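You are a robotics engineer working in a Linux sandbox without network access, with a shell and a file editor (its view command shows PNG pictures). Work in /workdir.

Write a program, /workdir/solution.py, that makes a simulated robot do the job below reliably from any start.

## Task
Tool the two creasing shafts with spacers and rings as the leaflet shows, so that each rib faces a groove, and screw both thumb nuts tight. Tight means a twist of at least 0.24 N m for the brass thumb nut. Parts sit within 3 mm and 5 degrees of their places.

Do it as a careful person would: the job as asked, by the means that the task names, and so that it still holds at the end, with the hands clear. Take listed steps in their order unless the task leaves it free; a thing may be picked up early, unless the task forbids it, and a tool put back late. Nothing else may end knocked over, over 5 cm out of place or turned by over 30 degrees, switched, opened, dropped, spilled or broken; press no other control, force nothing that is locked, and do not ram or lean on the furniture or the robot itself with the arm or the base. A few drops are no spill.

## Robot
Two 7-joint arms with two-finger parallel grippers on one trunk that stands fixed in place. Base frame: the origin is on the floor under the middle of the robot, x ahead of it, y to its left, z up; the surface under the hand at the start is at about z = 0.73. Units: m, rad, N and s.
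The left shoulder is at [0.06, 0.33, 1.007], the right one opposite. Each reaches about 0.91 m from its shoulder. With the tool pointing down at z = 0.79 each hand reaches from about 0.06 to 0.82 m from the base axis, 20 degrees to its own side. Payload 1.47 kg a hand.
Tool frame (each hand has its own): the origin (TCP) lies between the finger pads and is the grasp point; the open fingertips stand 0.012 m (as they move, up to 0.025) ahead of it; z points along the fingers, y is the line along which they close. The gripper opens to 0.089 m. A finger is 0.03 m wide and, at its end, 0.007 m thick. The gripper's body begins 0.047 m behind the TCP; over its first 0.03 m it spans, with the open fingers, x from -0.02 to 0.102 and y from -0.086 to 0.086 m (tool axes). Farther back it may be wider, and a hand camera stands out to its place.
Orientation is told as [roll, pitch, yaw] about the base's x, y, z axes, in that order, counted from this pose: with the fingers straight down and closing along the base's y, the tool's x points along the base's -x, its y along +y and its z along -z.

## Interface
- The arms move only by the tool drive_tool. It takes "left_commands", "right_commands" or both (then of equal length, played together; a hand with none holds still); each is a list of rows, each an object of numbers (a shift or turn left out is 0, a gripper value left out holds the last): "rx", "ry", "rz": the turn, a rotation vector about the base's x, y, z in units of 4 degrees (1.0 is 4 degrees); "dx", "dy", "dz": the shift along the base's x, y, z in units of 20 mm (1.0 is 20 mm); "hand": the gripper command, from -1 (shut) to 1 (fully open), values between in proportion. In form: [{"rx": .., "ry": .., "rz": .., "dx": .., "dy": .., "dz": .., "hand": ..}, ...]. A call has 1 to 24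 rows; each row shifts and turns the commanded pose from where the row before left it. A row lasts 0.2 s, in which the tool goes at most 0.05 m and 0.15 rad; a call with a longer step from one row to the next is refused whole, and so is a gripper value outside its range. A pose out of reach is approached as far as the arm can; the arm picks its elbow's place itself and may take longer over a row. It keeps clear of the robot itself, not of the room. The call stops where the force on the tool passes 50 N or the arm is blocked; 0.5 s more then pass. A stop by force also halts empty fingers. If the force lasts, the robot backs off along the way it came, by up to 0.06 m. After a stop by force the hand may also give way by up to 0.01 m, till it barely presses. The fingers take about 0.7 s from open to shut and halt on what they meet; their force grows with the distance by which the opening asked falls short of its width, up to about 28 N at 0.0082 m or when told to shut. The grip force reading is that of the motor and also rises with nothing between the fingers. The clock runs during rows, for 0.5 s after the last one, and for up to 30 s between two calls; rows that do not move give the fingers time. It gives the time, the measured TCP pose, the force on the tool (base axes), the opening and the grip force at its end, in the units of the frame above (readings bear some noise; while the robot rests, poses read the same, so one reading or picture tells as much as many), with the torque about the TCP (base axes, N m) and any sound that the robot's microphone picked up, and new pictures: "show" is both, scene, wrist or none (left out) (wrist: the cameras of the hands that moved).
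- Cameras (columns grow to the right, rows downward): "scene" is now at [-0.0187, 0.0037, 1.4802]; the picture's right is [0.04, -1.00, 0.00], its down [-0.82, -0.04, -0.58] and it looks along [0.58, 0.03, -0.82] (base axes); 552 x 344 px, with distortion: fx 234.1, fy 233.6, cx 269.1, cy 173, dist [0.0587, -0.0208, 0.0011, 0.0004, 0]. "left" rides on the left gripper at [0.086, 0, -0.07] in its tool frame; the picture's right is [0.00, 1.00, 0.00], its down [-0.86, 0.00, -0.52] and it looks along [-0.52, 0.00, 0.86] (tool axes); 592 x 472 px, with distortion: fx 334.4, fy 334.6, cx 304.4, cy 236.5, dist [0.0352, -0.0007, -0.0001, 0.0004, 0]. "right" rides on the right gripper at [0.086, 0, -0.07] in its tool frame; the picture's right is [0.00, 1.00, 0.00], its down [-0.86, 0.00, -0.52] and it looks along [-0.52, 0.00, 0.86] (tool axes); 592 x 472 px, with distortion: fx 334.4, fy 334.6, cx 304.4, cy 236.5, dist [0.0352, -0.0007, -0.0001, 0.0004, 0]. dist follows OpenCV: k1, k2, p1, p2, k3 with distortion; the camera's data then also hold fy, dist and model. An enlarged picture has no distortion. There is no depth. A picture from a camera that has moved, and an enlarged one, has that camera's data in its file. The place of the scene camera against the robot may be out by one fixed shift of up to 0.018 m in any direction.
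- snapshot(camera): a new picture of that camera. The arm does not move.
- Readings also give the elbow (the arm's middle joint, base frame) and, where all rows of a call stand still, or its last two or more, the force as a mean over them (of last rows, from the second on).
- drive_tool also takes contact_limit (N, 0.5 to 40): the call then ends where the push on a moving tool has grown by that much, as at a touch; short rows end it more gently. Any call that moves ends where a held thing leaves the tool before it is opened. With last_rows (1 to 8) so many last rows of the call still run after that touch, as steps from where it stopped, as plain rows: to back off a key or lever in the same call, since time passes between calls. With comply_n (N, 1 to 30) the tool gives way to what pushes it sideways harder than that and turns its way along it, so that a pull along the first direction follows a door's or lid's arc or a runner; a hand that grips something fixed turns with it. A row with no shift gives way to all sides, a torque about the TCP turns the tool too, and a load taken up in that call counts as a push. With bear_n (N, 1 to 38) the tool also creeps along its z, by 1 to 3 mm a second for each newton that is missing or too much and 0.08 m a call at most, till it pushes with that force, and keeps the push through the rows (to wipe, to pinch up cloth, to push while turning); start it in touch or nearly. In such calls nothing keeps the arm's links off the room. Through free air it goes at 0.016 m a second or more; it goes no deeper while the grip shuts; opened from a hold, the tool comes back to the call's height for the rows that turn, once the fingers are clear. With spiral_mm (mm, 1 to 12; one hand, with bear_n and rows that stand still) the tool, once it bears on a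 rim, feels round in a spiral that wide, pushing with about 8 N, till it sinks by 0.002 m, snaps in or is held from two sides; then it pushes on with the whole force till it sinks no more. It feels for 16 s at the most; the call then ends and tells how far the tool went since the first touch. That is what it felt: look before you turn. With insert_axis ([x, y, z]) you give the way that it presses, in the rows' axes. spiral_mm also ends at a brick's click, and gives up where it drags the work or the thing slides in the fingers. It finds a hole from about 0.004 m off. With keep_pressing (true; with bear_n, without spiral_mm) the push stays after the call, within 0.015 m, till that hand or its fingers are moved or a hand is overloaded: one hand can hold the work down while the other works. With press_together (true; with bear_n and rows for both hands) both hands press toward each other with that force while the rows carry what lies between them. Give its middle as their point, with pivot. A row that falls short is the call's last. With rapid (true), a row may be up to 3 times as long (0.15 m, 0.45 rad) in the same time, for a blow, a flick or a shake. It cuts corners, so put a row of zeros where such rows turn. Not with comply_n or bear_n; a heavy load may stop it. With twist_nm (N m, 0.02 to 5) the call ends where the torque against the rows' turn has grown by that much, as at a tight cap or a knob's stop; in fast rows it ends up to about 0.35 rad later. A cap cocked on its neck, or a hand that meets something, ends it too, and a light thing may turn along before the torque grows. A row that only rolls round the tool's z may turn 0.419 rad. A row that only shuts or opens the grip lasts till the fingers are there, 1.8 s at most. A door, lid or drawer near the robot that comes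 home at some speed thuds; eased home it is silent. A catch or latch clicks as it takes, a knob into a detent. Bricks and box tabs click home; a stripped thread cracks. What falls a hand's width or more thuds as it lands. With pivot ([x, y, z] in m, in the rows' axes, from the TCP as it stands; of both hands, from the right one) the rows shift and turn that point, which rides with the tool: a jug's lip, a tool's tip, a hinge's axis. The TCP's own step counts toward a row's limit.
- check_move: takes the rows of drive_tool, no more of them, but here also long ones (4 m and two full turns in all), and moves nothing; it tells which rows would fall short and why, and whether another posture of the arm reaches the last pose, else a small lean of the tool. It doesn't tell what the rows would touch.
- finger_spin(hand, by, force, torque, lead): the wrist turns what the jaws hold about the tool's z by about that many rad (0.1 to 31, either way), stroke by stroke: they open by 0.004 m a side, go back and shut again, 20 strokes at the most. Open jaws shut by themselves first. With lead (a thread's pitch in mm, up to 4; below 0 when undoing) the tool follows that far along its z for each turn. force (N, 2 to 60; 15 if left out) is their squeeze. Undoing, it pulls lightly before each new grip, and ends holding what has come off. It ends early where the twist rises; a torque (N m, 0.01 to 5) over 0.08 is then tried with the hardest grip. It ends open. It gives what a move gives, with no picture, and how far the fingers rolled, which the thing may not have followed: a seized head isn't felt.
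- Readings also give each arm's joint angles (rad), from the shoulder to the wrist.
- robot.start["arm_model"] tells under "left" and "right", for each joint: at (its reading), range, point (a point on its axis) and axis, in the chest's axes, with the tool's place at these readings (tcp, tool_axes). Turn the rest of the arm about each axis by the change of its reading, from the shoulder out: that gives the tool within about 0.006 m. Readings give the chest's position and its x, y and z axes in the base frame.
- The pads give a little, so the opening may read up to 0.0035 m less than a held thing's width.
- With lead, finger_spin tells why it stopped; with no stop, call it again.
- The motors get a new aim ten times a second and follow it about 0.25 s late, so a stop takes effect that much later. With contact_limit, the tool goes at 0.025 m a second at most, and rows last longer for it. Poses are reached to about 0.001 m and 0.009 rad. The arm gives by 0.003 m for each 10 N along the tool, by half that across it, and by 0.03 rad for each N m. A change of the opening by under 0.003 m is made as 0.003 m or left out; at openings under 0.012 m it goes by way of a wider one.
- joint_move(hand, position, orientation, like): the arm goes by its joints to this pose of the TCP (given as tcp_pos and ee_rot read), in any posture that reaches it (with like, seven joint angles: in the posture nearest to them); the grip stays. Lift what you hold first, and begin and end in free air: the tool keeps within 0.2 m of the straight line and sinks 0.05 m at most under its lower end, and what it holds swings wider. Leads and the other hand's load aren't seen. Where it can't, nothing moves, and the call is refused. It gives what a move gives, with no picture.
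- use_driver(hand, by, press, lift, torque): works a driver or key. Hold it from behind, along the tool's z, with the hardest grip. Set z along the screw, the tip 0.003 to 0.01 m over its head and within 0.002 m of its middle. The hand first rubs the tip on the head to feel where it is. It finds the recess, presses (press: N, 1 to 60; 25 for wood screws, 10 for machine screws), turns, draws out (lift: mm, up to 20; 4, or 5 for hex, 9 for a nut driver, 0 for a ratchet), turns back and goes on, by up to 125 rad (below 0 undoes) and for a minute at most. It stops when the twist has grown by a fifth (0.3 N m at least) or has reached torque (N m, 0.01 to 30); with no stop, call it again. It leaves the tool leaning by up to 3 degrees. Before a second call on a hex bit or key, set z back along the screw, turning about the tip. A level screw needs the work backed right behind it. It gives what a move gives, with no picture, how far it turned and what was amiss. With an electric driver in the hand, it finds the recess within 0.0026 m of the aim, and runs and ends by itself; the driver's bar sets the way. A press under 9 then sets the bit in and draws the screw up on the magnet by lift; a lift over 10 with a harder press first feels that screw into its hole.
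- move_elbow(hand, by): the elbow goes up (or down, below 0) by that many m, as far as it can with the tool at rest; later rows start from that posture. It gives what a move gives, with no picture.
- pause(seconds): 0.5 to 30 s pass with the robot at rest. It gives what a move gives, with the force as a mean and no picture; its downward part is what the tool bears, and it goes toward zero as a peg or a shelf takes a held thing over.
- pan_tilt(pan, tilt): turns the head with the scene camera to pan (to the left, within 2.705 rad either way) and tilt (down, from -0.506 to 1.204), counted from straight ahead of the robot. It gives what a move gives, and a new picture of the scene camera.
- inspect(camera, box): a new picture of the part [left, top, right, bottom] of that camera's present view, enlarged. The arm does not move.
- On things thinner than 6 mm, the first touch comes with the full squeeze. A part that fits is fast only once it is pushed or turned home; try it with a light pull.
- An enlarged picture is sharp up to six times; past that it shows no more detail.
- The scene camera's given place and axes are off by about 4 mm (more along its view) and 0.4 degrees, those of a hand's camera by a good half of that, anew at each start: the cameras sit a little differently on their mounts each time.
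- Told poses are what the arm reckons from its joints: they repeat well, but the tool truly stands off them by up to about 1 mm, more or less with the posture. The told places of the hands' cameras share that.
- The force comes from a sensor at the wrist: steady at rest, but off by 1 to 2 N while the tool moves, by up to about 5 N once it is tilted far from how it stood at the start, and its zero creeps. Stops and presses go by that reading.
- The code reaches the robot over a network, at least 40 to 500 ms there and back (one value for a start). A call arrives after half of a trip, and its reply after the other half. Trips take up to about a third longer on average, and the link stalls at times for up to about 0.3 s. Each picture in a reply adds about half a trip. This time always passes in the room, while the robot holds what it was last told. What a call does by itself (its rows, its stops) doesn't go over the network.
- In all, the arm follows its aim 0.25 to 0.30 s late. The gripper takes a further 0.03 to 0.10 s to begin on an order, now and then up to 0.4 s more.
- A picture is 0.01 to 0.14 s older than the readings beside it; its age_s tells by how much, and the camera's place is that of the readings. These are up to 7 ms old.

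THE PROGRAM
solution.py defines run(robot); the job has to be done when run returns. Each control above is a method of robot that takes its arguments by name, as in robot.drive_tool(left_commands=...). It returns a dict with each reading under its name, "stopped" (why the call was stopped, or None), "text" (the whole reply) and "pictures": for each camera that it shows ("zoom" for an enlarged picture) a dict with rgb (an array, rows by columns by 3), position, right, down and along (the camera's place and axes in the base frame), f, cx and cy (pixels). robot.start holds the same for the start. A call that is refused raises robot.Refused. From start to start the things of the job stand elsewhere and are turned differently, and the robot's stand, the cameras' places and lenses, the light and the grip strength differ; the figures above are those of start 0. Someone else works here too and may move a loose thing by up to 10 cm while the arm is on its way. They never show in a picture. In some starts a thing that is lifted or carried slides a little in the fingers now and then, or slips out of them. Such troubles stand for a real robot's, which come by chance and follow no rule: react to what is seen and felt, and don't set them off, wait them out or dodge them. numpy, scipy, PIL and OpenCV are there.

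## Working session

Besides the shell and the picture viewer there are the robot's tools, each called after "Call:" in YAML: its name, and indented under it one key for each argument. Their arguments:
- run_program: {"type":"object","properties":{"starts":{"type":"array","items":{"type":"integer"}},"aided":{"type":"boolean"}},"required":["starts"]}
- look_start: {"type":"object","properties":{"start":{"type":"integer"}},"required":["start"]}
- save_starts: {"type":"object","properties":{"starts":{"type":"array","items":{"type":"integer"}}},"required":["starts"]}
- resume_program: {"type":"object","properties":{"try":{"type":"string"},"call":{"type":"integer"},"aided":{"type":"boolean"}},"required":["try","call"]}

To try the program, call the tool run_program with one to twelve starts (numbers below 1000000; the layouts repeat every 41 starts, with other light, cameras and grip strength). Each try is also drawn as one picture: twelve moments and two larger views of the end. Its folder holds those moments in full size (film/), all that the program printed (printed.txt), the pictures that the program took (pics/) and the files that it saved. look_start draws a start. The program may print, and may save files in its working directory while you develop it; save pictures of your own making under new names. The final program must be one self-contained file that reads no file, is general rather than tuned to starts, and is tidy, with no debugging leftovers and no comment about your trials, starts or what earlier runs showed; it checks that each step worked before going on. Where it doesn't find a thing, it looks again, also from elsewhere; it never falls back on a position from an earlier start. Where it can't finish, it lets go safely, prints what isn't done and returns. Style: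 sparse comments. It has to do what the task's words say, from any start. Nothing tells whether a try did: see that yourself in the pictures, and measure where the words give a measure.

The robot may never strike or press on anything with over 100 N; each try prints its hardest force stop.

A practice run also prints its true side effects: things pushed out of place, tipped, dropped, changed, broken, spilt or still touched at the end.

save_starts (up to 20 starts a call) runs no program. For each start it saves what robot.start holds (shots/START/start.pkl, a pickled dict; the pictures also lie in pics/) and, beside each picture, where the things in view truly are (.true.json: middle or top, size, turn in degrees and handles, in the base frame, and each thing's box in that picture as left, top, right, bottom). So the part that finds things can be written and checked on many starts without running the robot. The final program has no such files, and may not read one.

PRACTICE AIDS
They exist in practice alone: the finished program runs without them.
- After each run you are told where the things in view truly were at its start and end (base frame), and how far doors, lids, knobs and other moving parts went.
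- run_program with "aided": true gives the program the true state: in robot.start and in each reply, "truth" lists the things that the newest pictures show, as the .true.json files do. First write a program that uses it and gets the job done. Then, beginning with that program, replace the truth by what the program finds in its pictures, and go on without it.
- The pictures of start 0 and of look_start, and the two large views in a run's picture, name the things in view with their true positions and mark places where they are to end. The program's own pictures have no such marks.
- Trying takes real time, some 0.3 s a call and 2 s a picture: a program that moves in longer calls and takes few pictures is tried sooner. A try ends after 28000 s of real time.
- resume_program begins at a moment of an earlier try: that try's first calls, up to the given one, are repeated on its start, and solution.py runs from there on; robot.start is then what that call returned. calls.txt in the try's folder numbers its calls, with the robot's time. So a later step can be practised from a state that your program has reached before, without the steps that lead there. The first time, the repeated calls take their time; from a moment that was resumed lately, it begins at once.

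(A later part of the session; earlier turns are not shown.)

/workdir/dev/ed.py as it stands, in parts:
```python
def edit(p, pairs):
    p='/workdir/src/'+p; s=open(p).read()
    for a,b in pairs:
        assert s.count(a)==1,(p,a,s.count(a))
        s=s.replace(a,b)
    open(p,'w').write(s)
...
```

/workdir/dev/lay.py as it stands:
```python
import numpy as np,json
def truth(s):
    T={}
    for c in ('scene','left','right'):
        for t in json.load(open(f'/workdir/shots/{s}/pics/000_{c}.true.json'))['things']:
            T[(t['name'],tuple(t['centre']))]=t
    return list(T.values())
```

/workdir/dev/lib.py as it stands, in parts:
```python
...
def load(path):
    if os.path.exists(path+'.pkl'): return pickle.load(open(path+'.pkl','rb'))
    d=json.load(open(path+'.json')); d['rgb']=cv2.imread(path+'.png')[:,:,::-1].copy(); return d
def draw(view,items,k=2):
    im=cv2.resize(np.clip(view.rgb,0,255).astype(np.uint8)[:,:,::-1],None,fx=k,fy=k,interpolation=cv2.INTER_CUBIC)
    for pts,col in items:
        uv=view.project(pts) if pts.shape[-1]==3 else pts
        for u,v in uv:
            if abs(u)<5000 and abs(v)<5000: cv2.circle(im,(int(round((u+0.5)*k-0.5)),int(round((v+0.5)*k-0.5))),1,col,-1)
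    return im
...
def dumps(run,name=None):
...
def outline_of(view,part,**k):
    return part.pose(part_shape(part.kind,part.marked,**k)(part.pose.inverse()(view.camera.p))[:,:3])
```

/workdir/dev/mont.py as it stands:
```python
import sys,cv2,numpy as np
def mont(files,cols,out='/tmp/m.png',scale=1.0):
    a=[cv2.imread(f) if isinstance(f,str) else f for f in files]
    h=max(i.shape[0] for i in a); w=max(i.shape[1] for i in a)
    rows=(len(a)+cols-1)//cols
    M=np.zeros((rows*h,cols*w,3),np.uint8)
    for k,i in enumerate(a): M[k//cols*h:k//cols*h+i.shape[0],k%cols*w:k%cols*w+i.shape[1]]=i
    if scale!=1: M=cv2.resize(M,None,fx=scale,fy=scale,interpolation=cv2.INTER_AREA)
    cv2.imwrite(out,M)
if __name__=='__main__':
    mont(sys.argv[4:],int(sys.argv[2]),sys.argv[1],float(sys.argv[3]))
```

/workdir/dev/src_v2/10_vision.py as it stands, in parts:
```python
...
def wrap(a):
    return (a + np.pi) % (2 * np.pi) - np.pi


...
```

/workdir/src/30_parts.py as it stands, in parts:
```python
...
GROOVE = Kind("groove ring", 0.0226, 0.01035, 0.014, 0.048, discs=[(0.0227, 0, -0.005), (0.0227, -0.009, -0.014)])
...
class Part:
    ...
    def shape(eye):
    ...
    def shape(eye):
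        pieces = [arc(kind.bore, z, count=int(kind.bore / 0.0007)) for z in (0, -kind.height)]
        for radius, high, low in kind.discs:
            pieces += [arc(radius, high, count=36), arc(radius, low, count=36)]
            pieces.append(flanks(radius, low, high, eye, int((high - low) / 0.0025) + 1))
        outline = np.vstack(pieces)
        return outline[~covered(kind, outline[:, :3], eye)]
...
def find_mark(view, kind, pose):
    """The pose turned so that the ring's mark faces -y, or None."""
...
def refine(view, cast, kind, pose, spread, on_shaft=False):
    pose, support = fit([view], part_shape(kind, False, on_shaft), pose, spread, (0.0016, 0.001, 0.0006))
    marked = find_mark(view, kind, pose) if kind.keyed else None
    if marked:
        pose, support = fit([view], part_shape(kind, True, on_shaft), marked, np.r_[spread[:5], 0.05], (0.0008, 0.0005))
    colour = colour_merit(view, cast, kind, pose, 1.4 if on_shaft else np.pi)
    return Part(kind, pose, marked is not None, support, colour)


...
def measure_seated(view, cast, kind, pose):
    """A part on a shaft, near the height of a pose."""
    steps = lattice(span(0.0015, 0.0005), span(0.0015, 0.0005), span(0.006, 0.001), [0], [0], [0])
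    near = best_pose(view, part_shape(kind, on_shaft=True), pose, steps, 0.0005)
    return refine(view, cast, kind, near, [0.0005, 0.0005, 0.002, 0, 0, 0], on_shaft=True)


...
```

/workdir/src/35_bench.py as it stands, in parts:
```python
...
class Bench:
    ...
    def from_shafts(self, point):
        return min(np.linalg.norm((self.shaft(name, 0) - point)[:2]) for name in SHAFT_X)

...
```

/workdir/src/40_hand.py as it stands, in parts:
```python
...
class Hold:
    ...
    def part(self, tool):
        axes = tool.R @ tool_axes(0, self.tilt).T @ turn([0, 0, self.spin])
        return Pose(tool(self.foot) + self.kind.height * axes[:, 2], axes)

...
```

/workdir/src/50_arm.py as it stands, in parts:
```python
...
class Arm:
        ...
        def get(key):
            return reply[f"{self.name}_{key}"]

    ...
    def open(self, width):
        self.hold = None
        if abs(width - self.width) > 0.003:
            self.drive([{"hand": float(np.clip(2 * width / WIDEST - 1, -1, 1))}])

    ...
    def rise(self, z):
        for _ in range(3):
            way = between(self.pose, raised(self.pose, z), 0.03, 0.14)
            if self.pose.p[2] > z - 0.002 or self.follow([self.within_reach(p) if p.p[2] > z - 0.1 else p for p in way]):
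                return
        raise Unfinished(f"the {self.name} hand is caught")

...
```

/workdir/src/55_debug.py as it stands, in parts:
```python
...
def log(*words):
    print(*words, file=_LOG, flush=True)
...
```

```bash
cd /workdir && cat src/55_debug.py src/60_job.py
```

```text
import pickle as _pk
_LOG = open("log.txt", "w") if __name__ != "lib" else None
def log(*words):
    print(*words, file=_LOG, flush=True)
def _plain(a):
    if isinstance(a, View): return ("view", a.told.p, a.c, a.camera.p, a.camera.R)
    if isinstance(a, Pose): return ("pose", a.p, a.R)
    if isinstance(a, Kind): return ("kind", a.name)
    return ("raw", a)
def _dumped(f, name):
    def g(*args):
        with open("dump.pkl", "ab") as o: _pk.dump((name, [_plain(a) for a in args if not callable(a) or isinstance(a, Pose)]), o)
        return f(*args)
    return g
if __name__ != "lib":
    for _n in ("measure_held", "measure_seated", "measure_tip", "measure_stray", "find_parts"):
        globals()[_n] = _dumped(globals()[_n], _n)

import io as _io, base64 as _b64, zlib as _zl
STATE = None
class Counted:
    def __init__(self, robot):
        self._r, self.n, self.Refused, self.start = robot, 0, robot.Refused, robot.start
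        if STATE:
            pics = {c: self.snapshot(camera=c)["pictures"][c] for c in ("left", "right", "scene")}
            self.start = dict(self.pause(seconds=0.5)); self.start["pictures"] = pics
    def __getattr__(self, k):
        f = getattr(self._r, k)
        def g(**a):
            self.n += 1
            self.last = f(**a)
            return self.last
        return g
class _P(_pk.Pickler):
    def persistent_id(self, o):
        if isinstance(o, Kind): return ("kind", o.name)
        if isinstance(o, Pose): return ("pose", o.p.tolist(), o.R.tolist())
        if isinstance(o, Part): return ("part", o.kind.name, o.pose.p.tolist(), o.pose.R.tolist(), o.marked, o.support, o.merit)
class _U(_pk.Unpickler):
    def persistent_load(self, i):
        K = {k.name: k for k in KINDS}
        if i[0] == "kind": return K[i[1]]
        if i[0] == "pose": return Pose(i[1], i[2])
        p = Part(K[i[1]], Pose(i[2], i[3]), i[4], i[5]); p.merit = i[6]; return p
def checkpoint(job):
    b = dict(job.bench.__dict__); b["mat"] = b["mat"][::7]
    d = dict(bench=b, todo=job.todo, busy=job.busy, scene_mount=job.scene_mount, arms={n: (a.mount, a.cast) for n, a in job.arms.items()})
    o = _io.BytesIO(); _P(o).dump(d)
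    name = "state_%02d_%d.txt" % (16 - len(job.todo), job.robot.n)
    log("checkpoint", name, job.todo[0][0].name, job.todo[0][1])
    with open("states.txt", "a") as f: f.write(name + " " + _b64.b64encode(_zl.compress(o.getvalue())).decode() + "\n")
def resumed(job):
    if STATE:
        d = _U(_io.BytesIO(_zl.decompress(_b64.b64decode(STATE)))).load()
        job.bench.__dict__.update(d["bench"]); job.todo, job.busy, job.scene_mount = d["todo"], d["busy"], d["scene_mount"]
        for n, a in job.arms.items(): a.mount, a.cast = d["arms"][n]
        job.scene = View(job.robot.start["pictures"]["scene"], job.scene_mount)
    return job
# The leaflet's steps; None stands for the ring that belongs on the shaft.
STEPS = (RED, None, GREEN, None, BLUE, None, RED, NUT)
RINGS = {"rib": RIB, "groove": GROOVE}
HEAD_POSES = ((0.0, 0.92), (0.25, 0.8), (-0.25, 0.8), (0.0, 1.1))
# A nut's thread takes at MOUTH below the shaft's tip; it sinks by LEAD a radian and is down after about RUN radians.
MOUTH, RUN = 0.0095, 38.0
# The twist that is aimed at, and the least reading that is sure to be over 0.24 N m.
FIRM, TIGHT = 0.32, 0.28


class Job:
    def __init__(self, robot):
        self.robot, self.bench = robot, Bench()
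        self.arms = {name: Arm(robot, name) for name in HANDS}
        self.busy = self.scene = self.scene_mount = None
        self.todo = [(kind or RINGS[shaft], shaft) for step, kind in enumerate(STEPS)
                     for shaft in list(SHAFT_X)[::-1 if step % 2 else 1]]

    @property
    def carry(self):
        return self.bench.level + CARRY

    def park(self):
        if self.busy:
            arm, self.busy = self.arms[self.busy], None
            arm.rise(self.carry)
            arm.travel(arm.rest())

    def engage(self, hand):
        arm = self.arms[hand]
        if self.busy != hand:
            self.park()
            self.busy = hand
        if arm.mount is None:
            self.calibrate(arm)
        return arm

    def scene_zoom(self, points):
        return zoom(self.robot, "scene", self.scene, self.scene.camera, points, self.scene_mount)

    def find_stand(self):
        """Finds the leaflet and the stand with the head's camera; gives that camera's view of the stand."""
        self.park()
        bench = self.bench
        for pan, tilt in HEAD_POSES:
            self.overview = self.robot.pan_tilt(pan=pan, tilt=tilt)["pictures"]["scene"]
            self.scene = View(self.overview, self.scene_mount)
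            leaflet = find_leaflet(self.scene, bench.level)
            rough = leaflet and spot_stand(self.scene, leaflet, bench.level)
            if rough:
                view = self.scene_zoom(square(rough.p, 0.16, TIP))
                stand, support = measure_stand(view, rough, bench.stacks)
                log("stand", stand.p.round(4), np.degrees(stand.yaw).round(1), round(support, 2), "leaflet", leaflet.p.round(3))  # dbg
                if support > 0.45:
                    bench.leaflet, bench.stand = leaflet, upright(np.r_[stand.p[:2], bench.level + PLATE[2]], stand.yaw)
                    return stand
        raise Unfinished("the stand was not found")

    def calibrate(self, arm):
        """Fits the hand camera's mount and the stand's pose to pictures taken round the wrist."""
        bench, shoulder = self.bench, SHOULDERS[arm.name]
        for nearer in (0.02, 0.08, -0.03):
            azimuth = heading(bench.stand.p - shoulder)
            point = shoulder + min(np.linalg.norm((bench.stand.p - shoulder)[:2]) - nearer, 0.66) * toward(azimuth)
            pictures = []
            for roll in np.array([-2.4, -0.8, 0.8, 2.4]) * SIDES[arm.name]:
                arm.travel(raised(Pose(point, tool_axes(azimuth + roll, 0)), self.carry + 0.01))
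                pictures.append(arm.picture())
            views = [View(picture) for picture in pictures]
            rough = max((measure_stand(view, bench.stand, bench.stacks) for view in views), key=lambda r: r[1])[0]
            rough = upright(np.r_[rough.p[:2], bench.stand.p[2]], rough.yaw)
            mount, stand, support = calibrate(pictures, rough, bench.stacks)
            log("calibrated", arm.name, (mount * 1000).round(1), stand.p.round(4), np.degrees(stand.yaw).round(2), round(support, 2))  # dbg
            if support > 0.55:
                arm.mount, bench.stand = mount, stand
                arm.cast = np.median([mat_cast(view, bench.leaflet([-0.17, 0, 0]), (0.14, 0.3)) for view in views], axis=0)
                return
        raise Unfinished("the stand was not seen well from the hand")

    def survey(self):
        """Looks for loose parts with the head's camera."""
        self.park()
        bench = self.bench
        self.scene = View(self.robot.snapshot(camera="scene")["pictures"]["scene"], self.scene_mount)
        cast = bench.map_mat(self.scene)
        beyond = np.array([0.05, 0.14 if bench.strays else 0.05, 0])
        low, high = bench.mat.min(axis=0) - beyond, bench.mat.max(axis=0) + beyond
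        high[0] = bench.leaflet.p[0] + 0.1
        half = (high - low)[:2] / [4, 6]
        found = []
        for middle in lattice(low[0] + half[0] * np.array([1, 3]), low[1] + half[1] * np.array([1, 3, 5]), [bench.level]):
            found += bench.parts_in(self.scene_zoom(square(middle, half + 0.04, 0.03)), cast, middle, half + 0.012)
        bench.parts = distinct(found)
        log("survey", [(p.kind.name[:3], *p.middle[:2].round(3).tolist(), round(p.merit, 2), *([] if p.upright else [round(p.pose.lean, 2)])) for p in bench.parts])  # dbg

    def look_around(self, arm, point, half=0.1):
        found = self.bench.parts_in(arm.look(square(point, half + 0.025, 0.03)), arm.cast, point, (half, half))
        self.bench.note(found)
        log("  seen", [(p.kind.name[:3], *p.foot.round(4).tolist(), round(p.merit, 2), round(p.pose.lean, 2), round(np.degrees(p.pose.yaw)) if p.marked else "") for p in found])  # dbg
        return found

    def search(self, kind):
        """Looks for a part of the kind from the head, then from the hands all over the mat."""
        bench = self.bench
        bench.strays.add(kind)
        self.survey()
        low, high = bench.mat.min(axis=0), bench.mat.max(axis=0)
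        xs, ys = np.linspace(low[0] + 0.07, bench.leaflet.p[0] - 0.03, 2), np.linspace(high[1], low[1], 6)
        places = [np.array([x, y, bench.level]) for row, y in enumerate(ys) for x in xs[::-1 if row % 2 else 1]]
        for roll, point in itertools.product((0.0, 1.6), places):
            if bench.loose(kind):
                return
            arm = self.engage("left" if point[1] > 0 else "right")
            azimuth = heading(point - SHOULDERS[arm.name]) - roll * SIDES[arm.name]
            arm.travel(raised(Pose(point, tool_axes(azimuth, 0.3)), self.carry + 0.06))
            self.look_around(arm, point, 0.14)
        if not bench.loose(kind):
            raise Unfinished(f"no {kind.name} was found")

    def touch_mat(self, arm):
        """Feels the mat's height with shut fingers."""
        bench = self.bench
        probe = Part(RED, upright([0, 0, 0]))
        options = [(mat_costs(bench, probe, spot, AZIMUTHS)[HANDS.index(arm.name), 0], spot) for spot in bench.free_spots()[:12]]
        for costs, spot in sorted(options, key=lambda option: option[0].min())[:3]:
            tool = Pose(spot + (fingertip(0) + 0.02) * UP, tool_axes(AZIMUTHS[costs.argmin()], 0))
            arm.travel(raised(tool, self.carry))
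            if not np.isfinite(costs.min()) or any(p.distance(spot) < 0.05 for p in self.look_around(arm, spot)):
                continue
            arm.open(0.0)
            touched = arm.feel(tool, 10) and not arm.feel(Pose(tool.p - 0.035 * UP, tool.R), 3, 0.002)
            level = arm.pose.p[2] - fingertip(arm.width)
            arm.rise(self.carry)
            log("touch", spot.round(3), touched, level)  # dbg
            if touched and abs(level - bench.level) < 0.012:
                lift = (level - bench.level) * UP
                arm.mount = arm.mount - np.r_[arm.eye.R.T @ lift, 0, 0, 0]
                bench.level, bench.stand, bench.leaflet = level, Pose(lift) * bench.stand, Pose(lift) * bench.leaflet
                return

    def prepare(self):
        for arm in self.arms.values():
            arm.repose(arm.rest())
        seen = self.find_stand()
        bench = self.bench
        arm = self.engage("left" if bench.stand.p[1] > 0 else "right")
        self.scene_mount = np.r_[self.scene.told.R.T @ (bench.stand.p - seen.p), 0, 0, 0]
        bench.leaflet = find_leaflet(View(self.overview, self.scene_mount), bench.level) or bench.leaflet
        self.survey()
        self.touch_mat(self.engage(arm.name))

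    def fetch(self, kind, shaft, failures):
        """Picks up a part of the kind; gives the move that it is in, or None."""
        bench, seen = self.bench, []
        for attempt in range(8):
            if not bench.loose(kind):
                self.search(kind)
            whim = max(failures + attempt // 3 - 1, 0)
            move = plan_move(bench, bench.loose(kind), shaft, self.busy, self.arms[self.busy or "left"].pose, whim)
            if move is None:
                self.survey()
                return None
            log("plan", kind.name, shaft, move.hand, move.part.middle.round(3), "tilt", move.hold.tilt, "w", move.hold.width, "az", round(move.take, 2), round(move.give, 2), "spot", move.spot, "release", move.release and round(move.release.tilt, 2), "cost", round(move.cost, 1))  # dbg
            arm = self.engage(move.hand)
            arm.open(move.hold.opening)
            below = np.r_[move.part.middle[:2], bench.level]
            arm.travel(raised(move.hold.tool(below, move.take), self.carry))
            bench.forget(move.part)
            tried = move.part in seen
            if tried:
                taken = self.grasp(arm, move)
                arm.rise(self.carry)
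                if taken:
                    return move
            seen = [part for part in bench.parts if part.distance(below) < 0.015] or self.look_around(arm, below)
            if tried or all(part.distance(below) > 0.02 for part in seen):
                bench.letdowns.append(move.part)
        return None

    def grasp(self, arm, move):
        """Goes down, looks at the part once more from close by and takes it; says whether it is held."""
        part, hold, kind = move.part, move.hold, move.part.kind
        floor = self.bench.floor(part)
        tool = hold.tool(np.r_[part.middle[:2], floor], move.take)
        arm.move(raised(tool, floor + CLEAR + 0.04))
        if not arm.feel(Pose(tool.p + 0.05 * UP, tool.R), 10):
            return False
        view = arm.look(square(part.middle - 0.02 * UP, 0.04, 0.04))
        if part.flat:
            again = measure_lying(view, arm.cast, kind, part.middle + kind.height / 2 * UP)
        else:
            again = measure_stray(view, arm.cast, kind, part.middle, floor)
        turned = again.turn_from(part)
        log("  close", ((again.middle - part.middle) * 1000).round(1), round(again.support, 2), round(again.pose.lean, 2), np.degrees(turned).round(1))  # dbg
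        if again.support < 0.5:
            return False
        if abs(turned) > 0.15:
            self.bench.note([again])
            return False
        move.give += turned * (move.spot is not None and part.upright)
        tool = hold.tool(np.r_[again.middle[:2], floor], move.take + turned)
        arm.move(Pose(tool.p + 0.035 * UP, tool.R))
        if not arm.feel(tool, 5, 0.004) and arm.pose.p[2] > tool.p[2] + 0.004:
            return False
        if not arm.shut(hold.width):
            log("  empty", arm.width)  # dbg
            arm.open(hold.opening)
            self.bench.strays.add(kind)
            return False
        foot = arm.pose.inverse()(np.r_[again.middle[:2], again.foot[2] if again.upright else floor])
        arm.hold = Hold(kind, hold.tilt, foot * [1, 0, 1], again.pose.yaw - arm.pose.yaw, hold.width)
        log("  held", arm.width, (hold.foot * 1000).round(1), (foot * 1000).round(1))  # dbg
        return True

    def put_down(self, arm, hold, spot, azimuth):
        """Sets the held part on a spot of the mat; says whether there was room."""
        tool = hold.tool(spot, azimuth)
        arm.travel(raised(tool, self.carry))
        arm.move(raised(tool, self.bench.level + CLEAR + 0.04))
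        if arm.feel(Pose(tool.p + 0.02 * UP, tool.R), 6):
            arm.feel(Pose(tool.p - 0.005 * UP, tool.R), 3, 0.002)
        log("  put", round((arm.pose.p - tool.p)[2] * 1000, 1), arm.force)  # dbg
        room = arm.pose.p[2] < tool.p[2] + 0.008
        if room:
            arm.open(hold.opening)
        arm.rise(self.carry)
        if hold.tilt > 0.55:
            arm.travel(raised(Hold(hold.kind, 0.0).tool(spot, azimuth), self.carry))
        self.look_around(arm, spot)
        return room

    def set_aside(self, arm):
        """Puts whatever the hand holds on a free spot."""
        for _ in range(5):
            if not arm.hold:
                return
            arm.rise(self.carry)
            spot, azimuth = plan_release(self.bench, arm.name, arm.hold)[1:]
            if spot is None:
                break
            self.bench.strays.add(arm.hold.kind)
            if not self.put_down(arm, arm.hold, spot, azimuth):
                self.bench.avoid(spot)
        if arm.hold:
            raise Unfinished(f"there is no room to put the {arm.hold.kind.name} down")

    def pursue(self, arm, kind):
        """Looks for a part that has slipped out, under the hand first and then on the whole table."""
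        bench = self.bench
        below = np.r_[arm.pose.p[:2], bench.level]
        known = len(bench.loose(kind))
        bench.strays.add(kind)
        arm.rise(self.carry)
        arm.open(WIDEST)
        self.look_around(arm, below, 0.13)
        if len(bench.loose(kind)) <= known:
            self.survey()

    def refind_stand(self, arm):
        """Looks for the stand again from the hand, for it may have been pushed."""
        bench = self.bench
        arm.rise(self.carry + 0.06)
        view = View(arm.picture(), arm.mount)
        for rough in (bench.stand, spot_stand(view, bench.leaflet, bench.level)):
            stand, support = measure_stand(view, rough, bench.stacks) if rough else (None, 0.0)
            log("  refind", stand and stand.p.round(4), stand and np.degrees(stand.yaw).round(1), support)  # dbg
            if support > 0.55:
                bench.stand = upright(np.r_[stand.p[:2], bench.stand.p[2]], stand.yaw)
                return
        self.set_aside(arm)
        self.find_stand()

    def sight(self, arm, shaft, azimuth):
        """From above a shaft, measures its tip and how the part sits in the fingers; gives the tip or None."""
        bench, hold = self.bench, arm.hold
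        tip = bench.shaft(shaft, TIP)
        arm.travel(hold.hover(tip, azimuth))
        expected = hold.part(arm.pose)
        view = arm.look(np.vstack([square(expected.p, 0.028, -hold.kind.height), square(tip, 0.015, -0.03)]))
        part = measure_held(view, arm.cast, hold.kind, Pose(expected.p, expected.R @ turn([0, 0, -hold.spin])))
        seen, support = measure_tip(view, Pose(bench.shaft(shaft, 0), bench.stand.R), bench.stacks[shaft])
        if part.support > 0.45:
            arm.hold = hold.seen_as(arm.pose, part)
        log("  sight", "part", round(part.support, 2), ((arm.hold.foot - hold.foot) * 1000).round(1), "tilt", round(arm.hold.tilt - hold.tilt, 3), "spin", np.degrees(wrap(arm.hold.spin - hold.spin)).round(1), part.marked, "tip", round(support, 2), ((seen - tip) * 1000).round(1), arm.width)  # dbg
        if support < 0.45 or np.linalg.norm(seen - tip) > 0.004:
            self.refind_stand(arm)
            return None
        return seen if part.support > 0.45 and part.upright and part.marked == hold.kind.keyed else None

    def thread(self, arm, shaft, azimuth):
        """Lowers the held part over a shaft, as far as the hand can follow; gives the shaft's tip if it went on."""
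        bench, kind = self.bench, arm.hold.kind
        seat = bench.shaft(shaft, bench.stacks[shaft])[2]
        for attempt in range(3):
            tip = self.sight(arm, shaft, azimuth)
            hold, width = arm.hold, arm.width
            if not hold:
                break
            if kind.keyed:
                azimuth = bench.stand.yaw - hold.spin
            if not np.isfinite(shaft_costs(bench, arm.name, hold, shaft, [azimuth])[0]):
                break
            if tip is None:
                continue
            arm.move(hold.tool(tip + 0.012 * UP, azimuth))
            arm.settle(hold.tool(tip + (0.006 if kind is NUT else -0.01) * UP, azimuth))
            if kind is NUT:
                goal, enough = tip - (MOUTH + 0.002) * UP, tip[2] - 0.006
            else:
                goal, enough = hold.deepest(tip, seat + 0.0005), max(seat + 0.004, tip[2] - 0.036)
            arm.feel(hold.tool(goal, azimuth), 4 if kind is NUT else 10, 0.001 if kind is NUT else 0.003)
            if attempt and arm.pose(hold.foot)[2] > enough and kind is NUT:
                arm.drive([{}] * 4, bear_n=6, spiral_mm=3, insert_axis=[0, 0, -1])
            foot = arm.pose(hold.foot)
            log("  thread", ((foot - goal) * 1000).round(1), "depth", round(1000 * (tip[2] - foot[2]), 1), arm.force, arm.torque, arm.width)  # dbg
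            if foot[2] < enough and not (kind.keyed and abs(arm.width - width) > 0.001):
                return tip
            arm.feel(Pose(arm.pose.p + (tip[2] + 0.01 - foot[2]) * UP, arm.pose.R), 15, 0.006)
            arm.rise(self.carry)
        return None

    def on_shaft(self, arm, kind, top):
        """A part of the kind as seen from the hand near a place on a shaft, or None."""
        for roll in (0.0, 0.9, -0.9):
            if roll:
                outward = heading(top - SHOULDERS[arm.name])
                arm.travel(raised(Pose(top, tool_axes(outward + roll, 0.15)), self.carry))
            view = arm.look(square(top - 0.02 * UP, 0.032, 0.04))
            part = measure_seated(view, arm.cast, kind, Pose(top, self.bench.stand.R))
            log("  seated", kind.name, round(part.support, 2), round(part.merit, 2), ((part.pose.p - top) * 1000).round(1), np.degrees(wrap(part.pose.yaw - self.bench.stand.yaw)).round(1) if part.marked else "", arm.time)  # dbg
            if part.support > 0.6 and part.merit > 0.2 and abs(part.pose.p[2] - top[2]) < 0.004:
                return part
            arm.rise(self.carry)
        return None

    def seated(self, arm, kind, shaft, tip):
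        """Lets go and draws back; says whether the part is seen in its place on the shaft."""
        arm.open(kind.width + 0.012)
        arm.rise(self.carry - 0.02)
        arm.move(arm.within_reach(Pose(arm.pose.p + 0.035 * toward(arm.pose.yaw), arm.pose.R)))
        foot = TIP - MOUTH if kind is NUT else self.bench.stacks[shaft]
        part = self.on_shaft(arm, kind, tip + (foot + kind.height - TIP) * UP)
        arm.rise(self.carry)
        return part is not None

    def add(self, kind, shaft):
        """Puts a part of the kind on a shaft."""
        bench = self.bench
        for failures in range(24):
            try:
                move = self.fetch(kind, shaft, failures)
                if move is None:
                    continue
                arm = self.arms[move.hand]
                if move.spot is not None:
                    self.put_down(arm, move.release or arm.hold, move.spot, move.give)
                else:
                    tip = self.thread(arm, shaft, move.give)
                    if tip is not None and self.seated(arm, kind, shaft, tip):
                        return
                    if tip is not None:
                        raise Unfinished(f"the {kind.name} is not seen in its place")
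                self.set_aside(arm)
            except Lost:
                log("LOST")  # dbg
                arm, tip = self.arms[self.busy], bench.shaft(shaft, TIP)
                if np.linalg.norm((arm.pose.p - tip)[:2]) < 0.03 and self.seated(arm, kind, shaft, tip):
                    return
                self.pursue(arm, kind)
        raise Unfinished(f"the {kind.name} could not be put on")

    def tighten(self, arm, axis, room, idle):
        """Turns on in small steps; gives the highest twist that the nut bore."""
        peak = 0.0
        for _ in range(int(min(room, 0.7) / 0.015)):
            arm.wind(axis, 0.015, 0.015)
            peak = max(peak, arm.twist(axis) - idle)
            log("    tighten", round(arm.twist(axis) - idle, 3), round(arm.pose.yaw, 3), arm.force, arm.width)  # dbg
            if peak > FIRM:
                break
        return peak

    def screw(self, shaft):
        """Runs the nut on a shaft down in strokes and tightens it."""
        bench = self.bench
        plan = plan_strokes(bench, shaft, self.busy)
        if plan is None:
            raise Unfinished(f"no hand can turn the nut on the {shaft} shaft")
        hand, hold, first, stroke = plan
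        log("strokes", hand, hold.tilt, round(first, 2), round(stroke, 2))  # dbg
        arm = self.engage(hand)
        seat, foot = bench.shaft(shaft, bench.stacks[shaft]), bench.shaft(shaft, TIP - MOUTH)
        arm.open(hold.opening)
        arm.travel(raised(hold.tool(foot, first), self.carry))
        arm.move(hold.tool(foot + 0.035 * UP, first))
        nut = self.on_shaft(arm, NUT, foot + NUT.height * UP)
        if nut is None:
            raise Unfinished(f"the nut is not seen on the {shaft} shaft")
        foot[:2] = nut.pose.p[:2]
        arm.travel(hold.tool(foot + 0.035 * UP, first))
        arm.feel(hold.tool(foot, first), 8, 0.005)

        def gone():
            return (first - arm.pose.yaw + 0.3) % (2 * np.pi) - 0.3

        turned = twist = 0.0
        while twist < TIGHT:
            if turned > 1.6 * RUN:
                raise Unfinished(f"the nut on the {shaft} shaft does not get tight")
            arm.settle(hold.tool(foot, first))
            idle = arm.twist(foot)
            tare = arm.force  # dbg
            if not arm.shut(NUT.width):
                raise Unfinished(f"the nut on the {shaft} shaft could not be gripped")
            log("  grip", (arm.force - tare).round(1), arm.width)  # dbg
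            brisk = np.clip(RUN - 5 - turned, 0, stroke)
            if not (arm.wind(foot, brisk, 0.14, twist_nm=0.13) and arm.wind(foot, stroke - brisk, 0.05, twist_nm=0.13)):
                twist = self.tighten(arm, foot, stroke - gone(), idle)
            angle = gone()
            turned += max(angle, 1.0)
            foot[2] = max(foot[2] - angle * LEAD, seat[2])
            log("  turned", round(turned, 1), round(1000 * (foot[2] - seat[2]), 1), round(arm.twist(foot) - idle, 3), (arm.force - tare).round(1), arm.time)  # dbg
            arm.open(NUT.width + 0.011)
            if twist < TIGHT:
                back = np.linspace(first - angle, first, 2 + int(abs(angle) / 0.4))[1:]
                arm.follow([hold.tool(foot, azimuth) for azimuth in back], rapid=True)
        arm.move(Pose(arm.pose.p + 0.035 * UP, arm.pose.R))
        seen = self.on_shaft(arm, NUT, np.r_[foot[:2], seat[2] + NUT.height])
        arm.rise(self.carry)
        if seen is None:
            raise Unfinished(f"the nut on the {shaft} shaft is tight but not down on the spacer")

    def work(self):
        if self.bench.stand is None:  # dbg
            self.prepare()  # dbg
        # final: self.prepare()
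        while self.todo:
            checkpoint(self)  # dbg
            kind, shaft = self.todo[0]
            self.add(kind, shaft)
            if kind is NUT:
                self.screw(shaft)
            self.bench.stacks[shaft] += kind.height
            self.todo.pop(0)

    def withdraw(self):
        """Lets go of what is held and takes the hands away."""
        if self.busy:
            arm = self.arms[self.busy]
            if not arm.hold:
                arm.open(max(arm.width, NUT.width + 0.012))
            with contextlib.suppress(Lost):
                self.set_aside(arm)
        self.park()


def run(robot):
    robot = Counted(robot)  # dbg
    job = Job(robot)
    job = resumed(job)  # dbg
    try:
        job.work()
        print("Both shafts are tooled and both nuts are tight.")
    except (Unfinished, robot.Refused) as why:
        print(f"Stopped: {why}. Not done:", ", ".join(f"{kind.name} on the {shaft} shaft" for kind, shaft in job.todo))
    try:
        job.withdraw()
    except (Unfinished, robot.Refused) as why:
        print(f"The hand could not be taken away: {why}.")
```

```bash
cd /workdir && grep -h "seated" runs/022_*/log.txt | awk '{print $2,$3,$4,$5}' | sort | awk '{k=$1; n[k]++; if(!(k in ms)||$3<ms[k])ms[k]=$3; if(!(k in mm)||$4<mm[k])mm[k]=$4} END{for(k in n)print k,n[k],ms[k],mm[k]}'; grep -h "seated groove" runs/022_*/log.txt; cat dev/lib.py; ls runs/022_start39
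```

```text
red 21 0.96 0.96
rib 17 0.89 0.89
thumb 24 0.81 0.81
groove 17 0.65 0.21
green 12 0.99 0.99
blue 11 0.97 0.97
  seated groove ring 0.97 0.33 [-0.  -0.7  0.6] -3.7 150.7
  seated groove ring 0.91 0.41 [ 0.3 -0.3  0.2] 53.0 283.7
  seated groove ring 0.89 0.29 [-0.4 -0.  -0. ] 0.4 435.8
  seated groove ring 0.65 0.21 [-0.8  0.1  0.1] -130.1 157.5
  seated groove ring 0.92 0.8 [-0.2 -0.5  0.4] 0.0 303.4
  seated groove ring 0.99 0.41 [ 0.2 -0.1 -0.2] 0.0 464.4
  seated groove ring 0.65 0.65 [-2.   0.9 -2.1] 25.6 182.2
  seated groove ring 0.96 0.52 [ 0.2 -0.3 -0.6]  345.7
  seated groove ring 0.94 0.35 [ 0.2  0.1 -1. ] 4.3 524.7
  seated groove ring 0.76 0.76 [-0.3 -0.5 -0.1] 23.5 178.3
  seated groove ring 0.94 0.74 [-0.1 -0.2 -0.1] -1.9 358.7
  seated groove ring 0.96 0.66 [-0.3  0.1 -0.8] -0.9 572.5
  seated groove ring 0.98 0.93 [-0.4 -0.9  0.4] 1.2 175.8
  seated groove ring 1.0 0.82 [-0.4  0.4 -0.3]  381.7
  seated groove ring 0.99 0.99 [ 0.3  0.  -0.5]  171.4
  seated groove ring 1.0 1.0 [ 0.   0.1 -0. ] -28.1 346.3
  seated groove ring 0.93 0.76 [ 0.3 -0.7  0.3] 0.1 496.2
import glob,pickle,json,os,cv2,numpy as np
for _f in sorted(glob.glob('/workdir/src/*.py')):
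    exec(compile(open(_f).read(),_f,'exec'),globals())
from mont import mont
from lay import truth
def load(path):
    if os.path.exists(path+'.pkl'): return pickle.load(open(path+'.pkl','rb'))
    d=json.load(open(path+'.json')); d['rgb']=cv2.imread(path+'.png')[:,:,::-1].copy(); return d
def draw(view,items,k=2):
    im=cv2.resize(np.clip(view.rgb,0,255).astype(np.uint8)[:,:,::-1],None,fx=k,fy=k,interpolation=cv2.INTER_CUBIC)
    for pts,col in items:
        uv=view.project(pts) if pts.shape[-1]==3 else pts
        for u,v in uv:
            if abs(u)<5000 and abs(v)<5000: cv2.circle(im,(int(round((u+0.5)*k-0.5)),int(round((v+0.5)*k-0.5))),1,col,-1)
    return im
def rect(view,pose,half,res,z=0.0):
    g=np.arange(-half,half+1e-9,res); X,Y=np.meshgrid(g,-g)
    return view.sample(view.project(pose(np.stack([X,Y,0*X+z],-1))),view.rgb).clip(0,255).astype(np.uint8)[:,:,::-1].copy()
def grid(im,half,res,step=0.005):
    n=im.shape[0]
    for v in np.arange(-int(half/step),int(half/step)+1)*step:
        i=min(n-1,int(round((v+half)/res))); c=(0,255,255) if abs(v)<1e-9 else (255,0,255)
        im[i,::4]=c; im[::4,i]=c
    return im

def dumps(run,name=None):
    run=run if os.path.exists(run) else '/workdir/runs/'+run
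    pics=[(f[:-5],json.load(open(f))) for f in sorted(glob.glob(run+'/pics/*.json')) if not f.endswith('true.json')]
    out=[]
    with open(run+'/dump.pkl','rb') as f:
        while True:
            try: n,args=pickle.load(f)
            except EOFError: break
            if name and n!=name: continue
            out.append((n,args))
    last=[0]
    def full(a):
        if a[0]=='view':
            cost=np.array([np.abs(np.array(q[1]['position'])-a[1]).sum()*1000+abs(q[1]['cx']-a[2][0])+abs(q[1]['cy']-a[2][1]) for q in pics])
            ks=np.flatnonzero(cost<cost.min()+1e-3); k=([i for i in ks if i>=last[0]] or [ks[-1]])[0]; last[0]=k; p=pics[k][0]
            v=View(load(p)); v.camera=Pose(a[3],a[4]); v.file=p; return v
        if a[0]=='pose': return Pose(a[1],a[2])
        if a[0]=='kind': return [k for k in KINDS if k.name==a[1]][0]
        return a[1]
    for n,args in out: yield n,[full(a) for a in args]
def outline_of(view,part,**k):
    return part.pose(part_shape(part.kind,part.marked,**k)(part.pose.inverse()(view.camera.p))[:,:3])
calls.txt
dump.pkl
film
film.png
log.txt
pics
printed.txt
solution.py
states.txt
```

```bash
cd /workdir && cat > dev/t10.py <<'E'
import sys; sys.path.insert(0,'/workdir/dev')
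from lib import *
ims=[]
for run in sys.argv[1:]:
    for n,(view,cast,kind,pose) in dumps(run,'measure_seated'):
        if kind is not GROOVE: continue
        p=measure_seated(view,cast,kind,pose)
        print(run,view.file[-12:],round(p.support,2),round(p.merit,2),p.marked,round(np.degrees(wrap(p.pose.yaw-pose.yaw)),1))
        im=draw(view,[(outline_of(view,p,on_shaft=True),(0,255,0))],1)
        ims.append(cv2.resize(im,(400,int(400*im.shape[0]/im.shape[1]))))
h=max(i.shape[0] for i in ims)
ims=[np.pad(i,((0,h-i.shape[0]),(0,0),(0,0))) for i in ims]
while len(ims)%4: ims.append(ims[0]*0)
cv2.imwrite('/tmp/m.png',np.vstack([np.hstack(ims[i:i+4]) for i in range(0,len(ims),4)]))
E
python3 dev/t10.py 022_start39 022_start2 022_start17 022_start21
```

```text
022_start39 ics/128_zoom 0.99 0.99 False 0.0
022_start39 ics/248_zoom 1.0 1.0 True -28.1
022_start39 ics/350_zoom 0.93 0.93 True 0.1
022_start2 ics/117_zoom 0.65 0.65 True -130.1
022_start2 ics/222_zoom 0.92 0.92 True 0.0
022_start2 ics/334_zoom 0.99 0.99 True 0.0
022_start17 ics/112_zoom 0.97 0.97 True -3.7
022_start17 ics/216_zoom 0.91 0.91 True 53.0
022_start17 ics/335_zoom 0.89 0.89 True 0.4
022_start21 ics/122_zoom 0.76 0.76 True 23.5
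022_start21 ics/237_zoom 0.94 0.94 True -1.9
022_start21 ics/361_zoom 0.96 0.96 True -0.9
```

View /tmp/m.png

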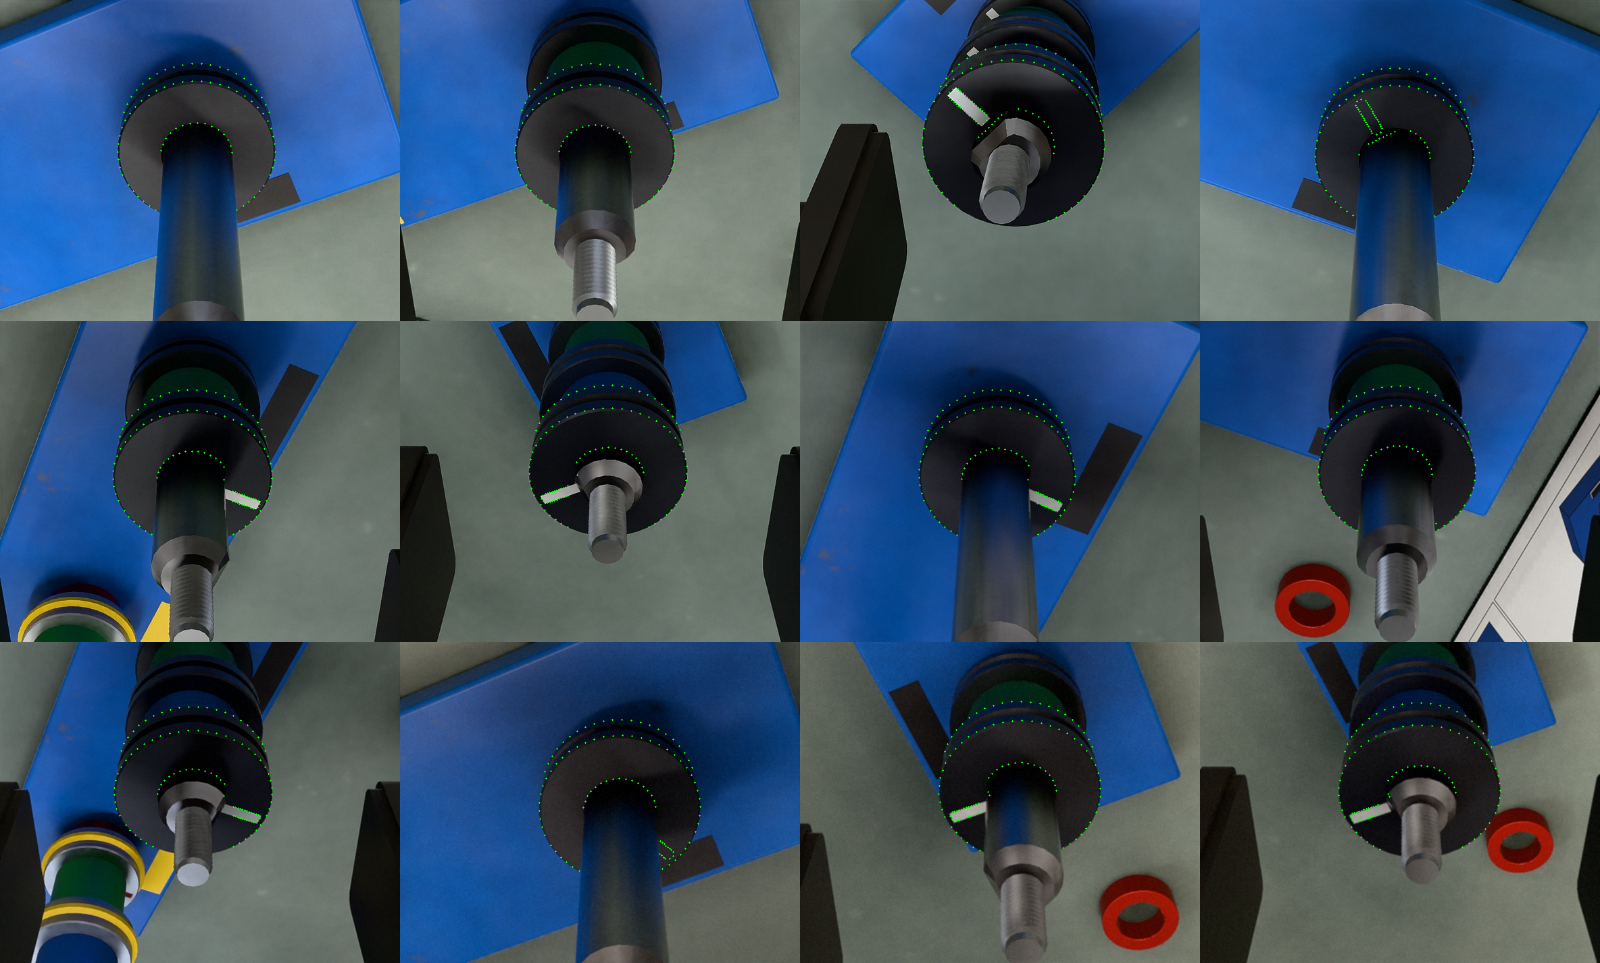

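```bash
cd /workdir && ls shots | head -3; ls shots/0/pics; python3 -c "
import json;d=json.load(open('shots/0/pics/000_scene.true.json'));print(type(d)); print((d if isinstance(d,list) else d.get('things',d))[:4] if isinstance(d,list) else d)" | cut -c1-1500; cat dev/ed.py; cat dev/build.py; grep -h -B6 "seated groove ring 0.94 0.35" runs/022_*/log.txt
```

```text
0
1
10
000_left.json
000_left.png
000_left.true.json
000_right.json
000_right.png
000_right.true.json
000_scene.json
000_scene.png
000_scene.true.json
<class 'dict'>
{'time_s': 0.0, 'things': [{'name': 'creasing shaft stand', 'centre': [0.51, 0.112, 0.813], 'size': [0.24, 0.09, 0.154], 'yaw': 10.0, 'tilt': 0, 'foot_top_z': [0.736, 0.89], 'box': [236, 130, 264, 197]}, {'name': 'red spacer', 'centre': [0.452, 0.298, 0.742], 'size': [0.035, 0.035, 0.012], 'yaw': 160.0, 'tilt': 0, 'foot_top_z': [0.736, 0.748], 'box': [194, 175, 204, 184]}, {'name': 'rib ring', 'centre': [0.324, 0.355, 0.743], 'size': [0.048, 0.048, 0.014], 'yaw': 140.0, 'tilt': 0, 'foot_top_z': [0.736, 0.75], 'box': [166, 203, 181, 216]}, {'name': 'green spacer', 'centre': [0.612, 0.327, 0.751], 'size': [0.035, 0.035, 0.03], 'yaw': 60.0, 'tilt': 0, 'foot_top_z': [0.736, 0.766], 'box': [195, 141, 204, 151]}, {'name': 'rib ring', 'centre': [0.544, 0.224, 0.743], 'size': [0.048, 0.048, 0.014], 'yaw': -100.0, 'tilt': 0, 'foot_top_z': [0.736, 0.75], 'box': [216, 155, 228, 167]}, {'name': 'blue spacer', 'centre': [0.391, 0.237, 0.746], 'size': [0.035, 0.035, 0.02], 'yaw': -149.0, 'tilt': 0, 'foot_top_z': [0.736, 0.756], 'box': [206, 188, 216, 199]}, {'name': 'rib ring', 'centre': [0.411, 0.411, 0.743], 'size': [0.048, 0.048, 0.014], 'yaw': -166.0, 'tilt': 0, 'foot_top_z': [0.736, 0.75], 'box': [158, 181, 172, 194]}, {'name': 'red spacer', 'centre': [0.624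, 0.39, 0.742], 'size': [0.035, 0.035, 0.012], 'yaw': -114.0, 'tilt': 0, 'foot_top_z': [0.736, 0.748], 'box': [181, 141, 191, 149]}, {'name': 'red spacer', 'centre': [0.633, -0.109, 0.742], 'size': [0.035, 0.035, 0.012], 'yaw': 96.
def edit(p, pairs):
    p='/workdir/src/'+p; s=open(p).read()
    for a,b in pairs:
        assert s.count(a)==1,(p,a,s.count(a))
        s=s.replace(a,b)
    open(p,'w').write(s)
def swap(p,start,end,new):
    p='/workdir/src/'+p; s=open(p).read()
    assert s.count(start)==1,(p,start,s.count(start))
    a=s.index(start); b=s.index(end,a) if end else len(s)
    open(p,'w').write(s[:a]+new+s[b:])
import glob,sys,re
parts=[open(f).read().strip('\n') for f in sorted(glob.glob('/workdir/src/*.py')) if not ('final' in sys.argv and 'debug' in f)]
s='\n\n\n'.join(parts)+'\n'
if 'final' in sys.argv:
    s='\n'.join(l for l in s.split('\n') if not l.rstrip().endswith('# dbg'))
    s=s.replace('# final: ','')
    s=re.sub(r'\n{4,}','\n\n\n',s)
if 'state' in sys.argv:
    i=sys.argv.index('state'); run,step=sys.argv[i+1],int(sys.argv[i+2])
    name,blob=[l.split() for l in open(f'/workdir/runs/{run}/states.txt') if l.startswith('state_%02d_'%step)][0]
    s=s.replace('STATE = None','STATE = %r'%blob); print(name)
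compile(s,'solution.py','exec')
open('/workdir/solution.py','w').write(s); print(len(s.split('\n')),'lines')
  seen [('gro', 0.5412, 0.0022, 0.7374, 0.84, 0.0, 45)]
plan groove ring groove right [0.541 0.002 0.737] tilt 0.12 az 2.75 0.39 spot None release None cost 0.7
  close [-0.2 -0.2 -2.5] 0.99 0.01 0.9 False
  held 0.0444 [-2.8  0.  26.5] [-2.6 -0.  26.7]
  sight part 0.94 [-0.5 -0.5  0.1] tilt 0.003 spin 0.1 True tip 0.88 [0.1 0.4 0. ] 0.0444
  thread [-0.4  0.   0.3] depth 43.4 [-1.5 -0.2 -1.1] [0.01 0.01 0.01] 0.0444
  seated groove ring 0.94 0.35 [ 0.2  0.1 -1. ] 4.3 524.7
```

```bash
cd /workdir && cat > /tmp/e.py <<'E'
import sys; sys.path.insert(0,'/workdir/dev')
from ed import *
edit('30_parts.py',[("marked = find_mark(view, kind, pose) if kind.keyed else None","marked = find_mark(view, kind, pose) if kind.keyed and not on_shaft else None")])
edit('60_job.py',[("""        arm.open(kind.width + 0.012)
        arm.rise(self.carry - 0.02)
""","""        if kind.keyed: yaws(self, arm, "before")  # dbg
        arm.open(kind.width + 0.012)
        if kind.keyed: yaws(self, arm, "opened")  # dbg
        arm.rise(self.carry - 0.02)
"""),("""        arm.rise(self.carry)
        return part is not None
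""","""        yaws(self, arm, "after", False)  # dbg
        arm.rise(self.carry)
        return part is not None
"""),("""        log("  sight", "part",""","""        if hold.kind.keyed: yaws(self, arm, "hover", False)  # dbg
        log("  sight", "part","""),
("if part.support > 0.6 and part.merit > 0.2 and","if part.support > 0.55 and part.merit > 0.15 and")])
open('/workdir/src/55_debug.py','a').write('''
def yaws(job, arm, tag, fresh=True):
    if "truth" not in job.robot.start: return
    t = (job.robot.snapshot(camera=arm.name) if fresh else job.robot.last).get("truth") or []
    if isinstance(t, dict): t = sum([v if isinstance(v, list) else v.get("things", []) for v in t.values()], [])
    out = [(q["name"][:3], q["centre"][2], round(float(np.degrees(wrap(np.radians(q["yaw"]) - job.bench.stand.yaw))), 1)) for q in t if "ring" in q["name"] and job.bench.from_shafts(np.array(q["centre"])) < 0.05 and q["centre"][2] > 0.76]
    mine = arm.hold and round(float(np.degrees(wrap(arm.pose.yaw + arm.hold.spin - job.bench.stand.yaw))), 1)
    log("  YAW", tag, sorted(out), "mine", mine, "facet", arm.hold and round(float(np.degrees(arm.hold.spin)) % 45, 1), arm.width, arm.force, arm.torque)
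''')
E
python3 /tmp/e.py && python3 dev/build.py
```

```text
1858 lines
```

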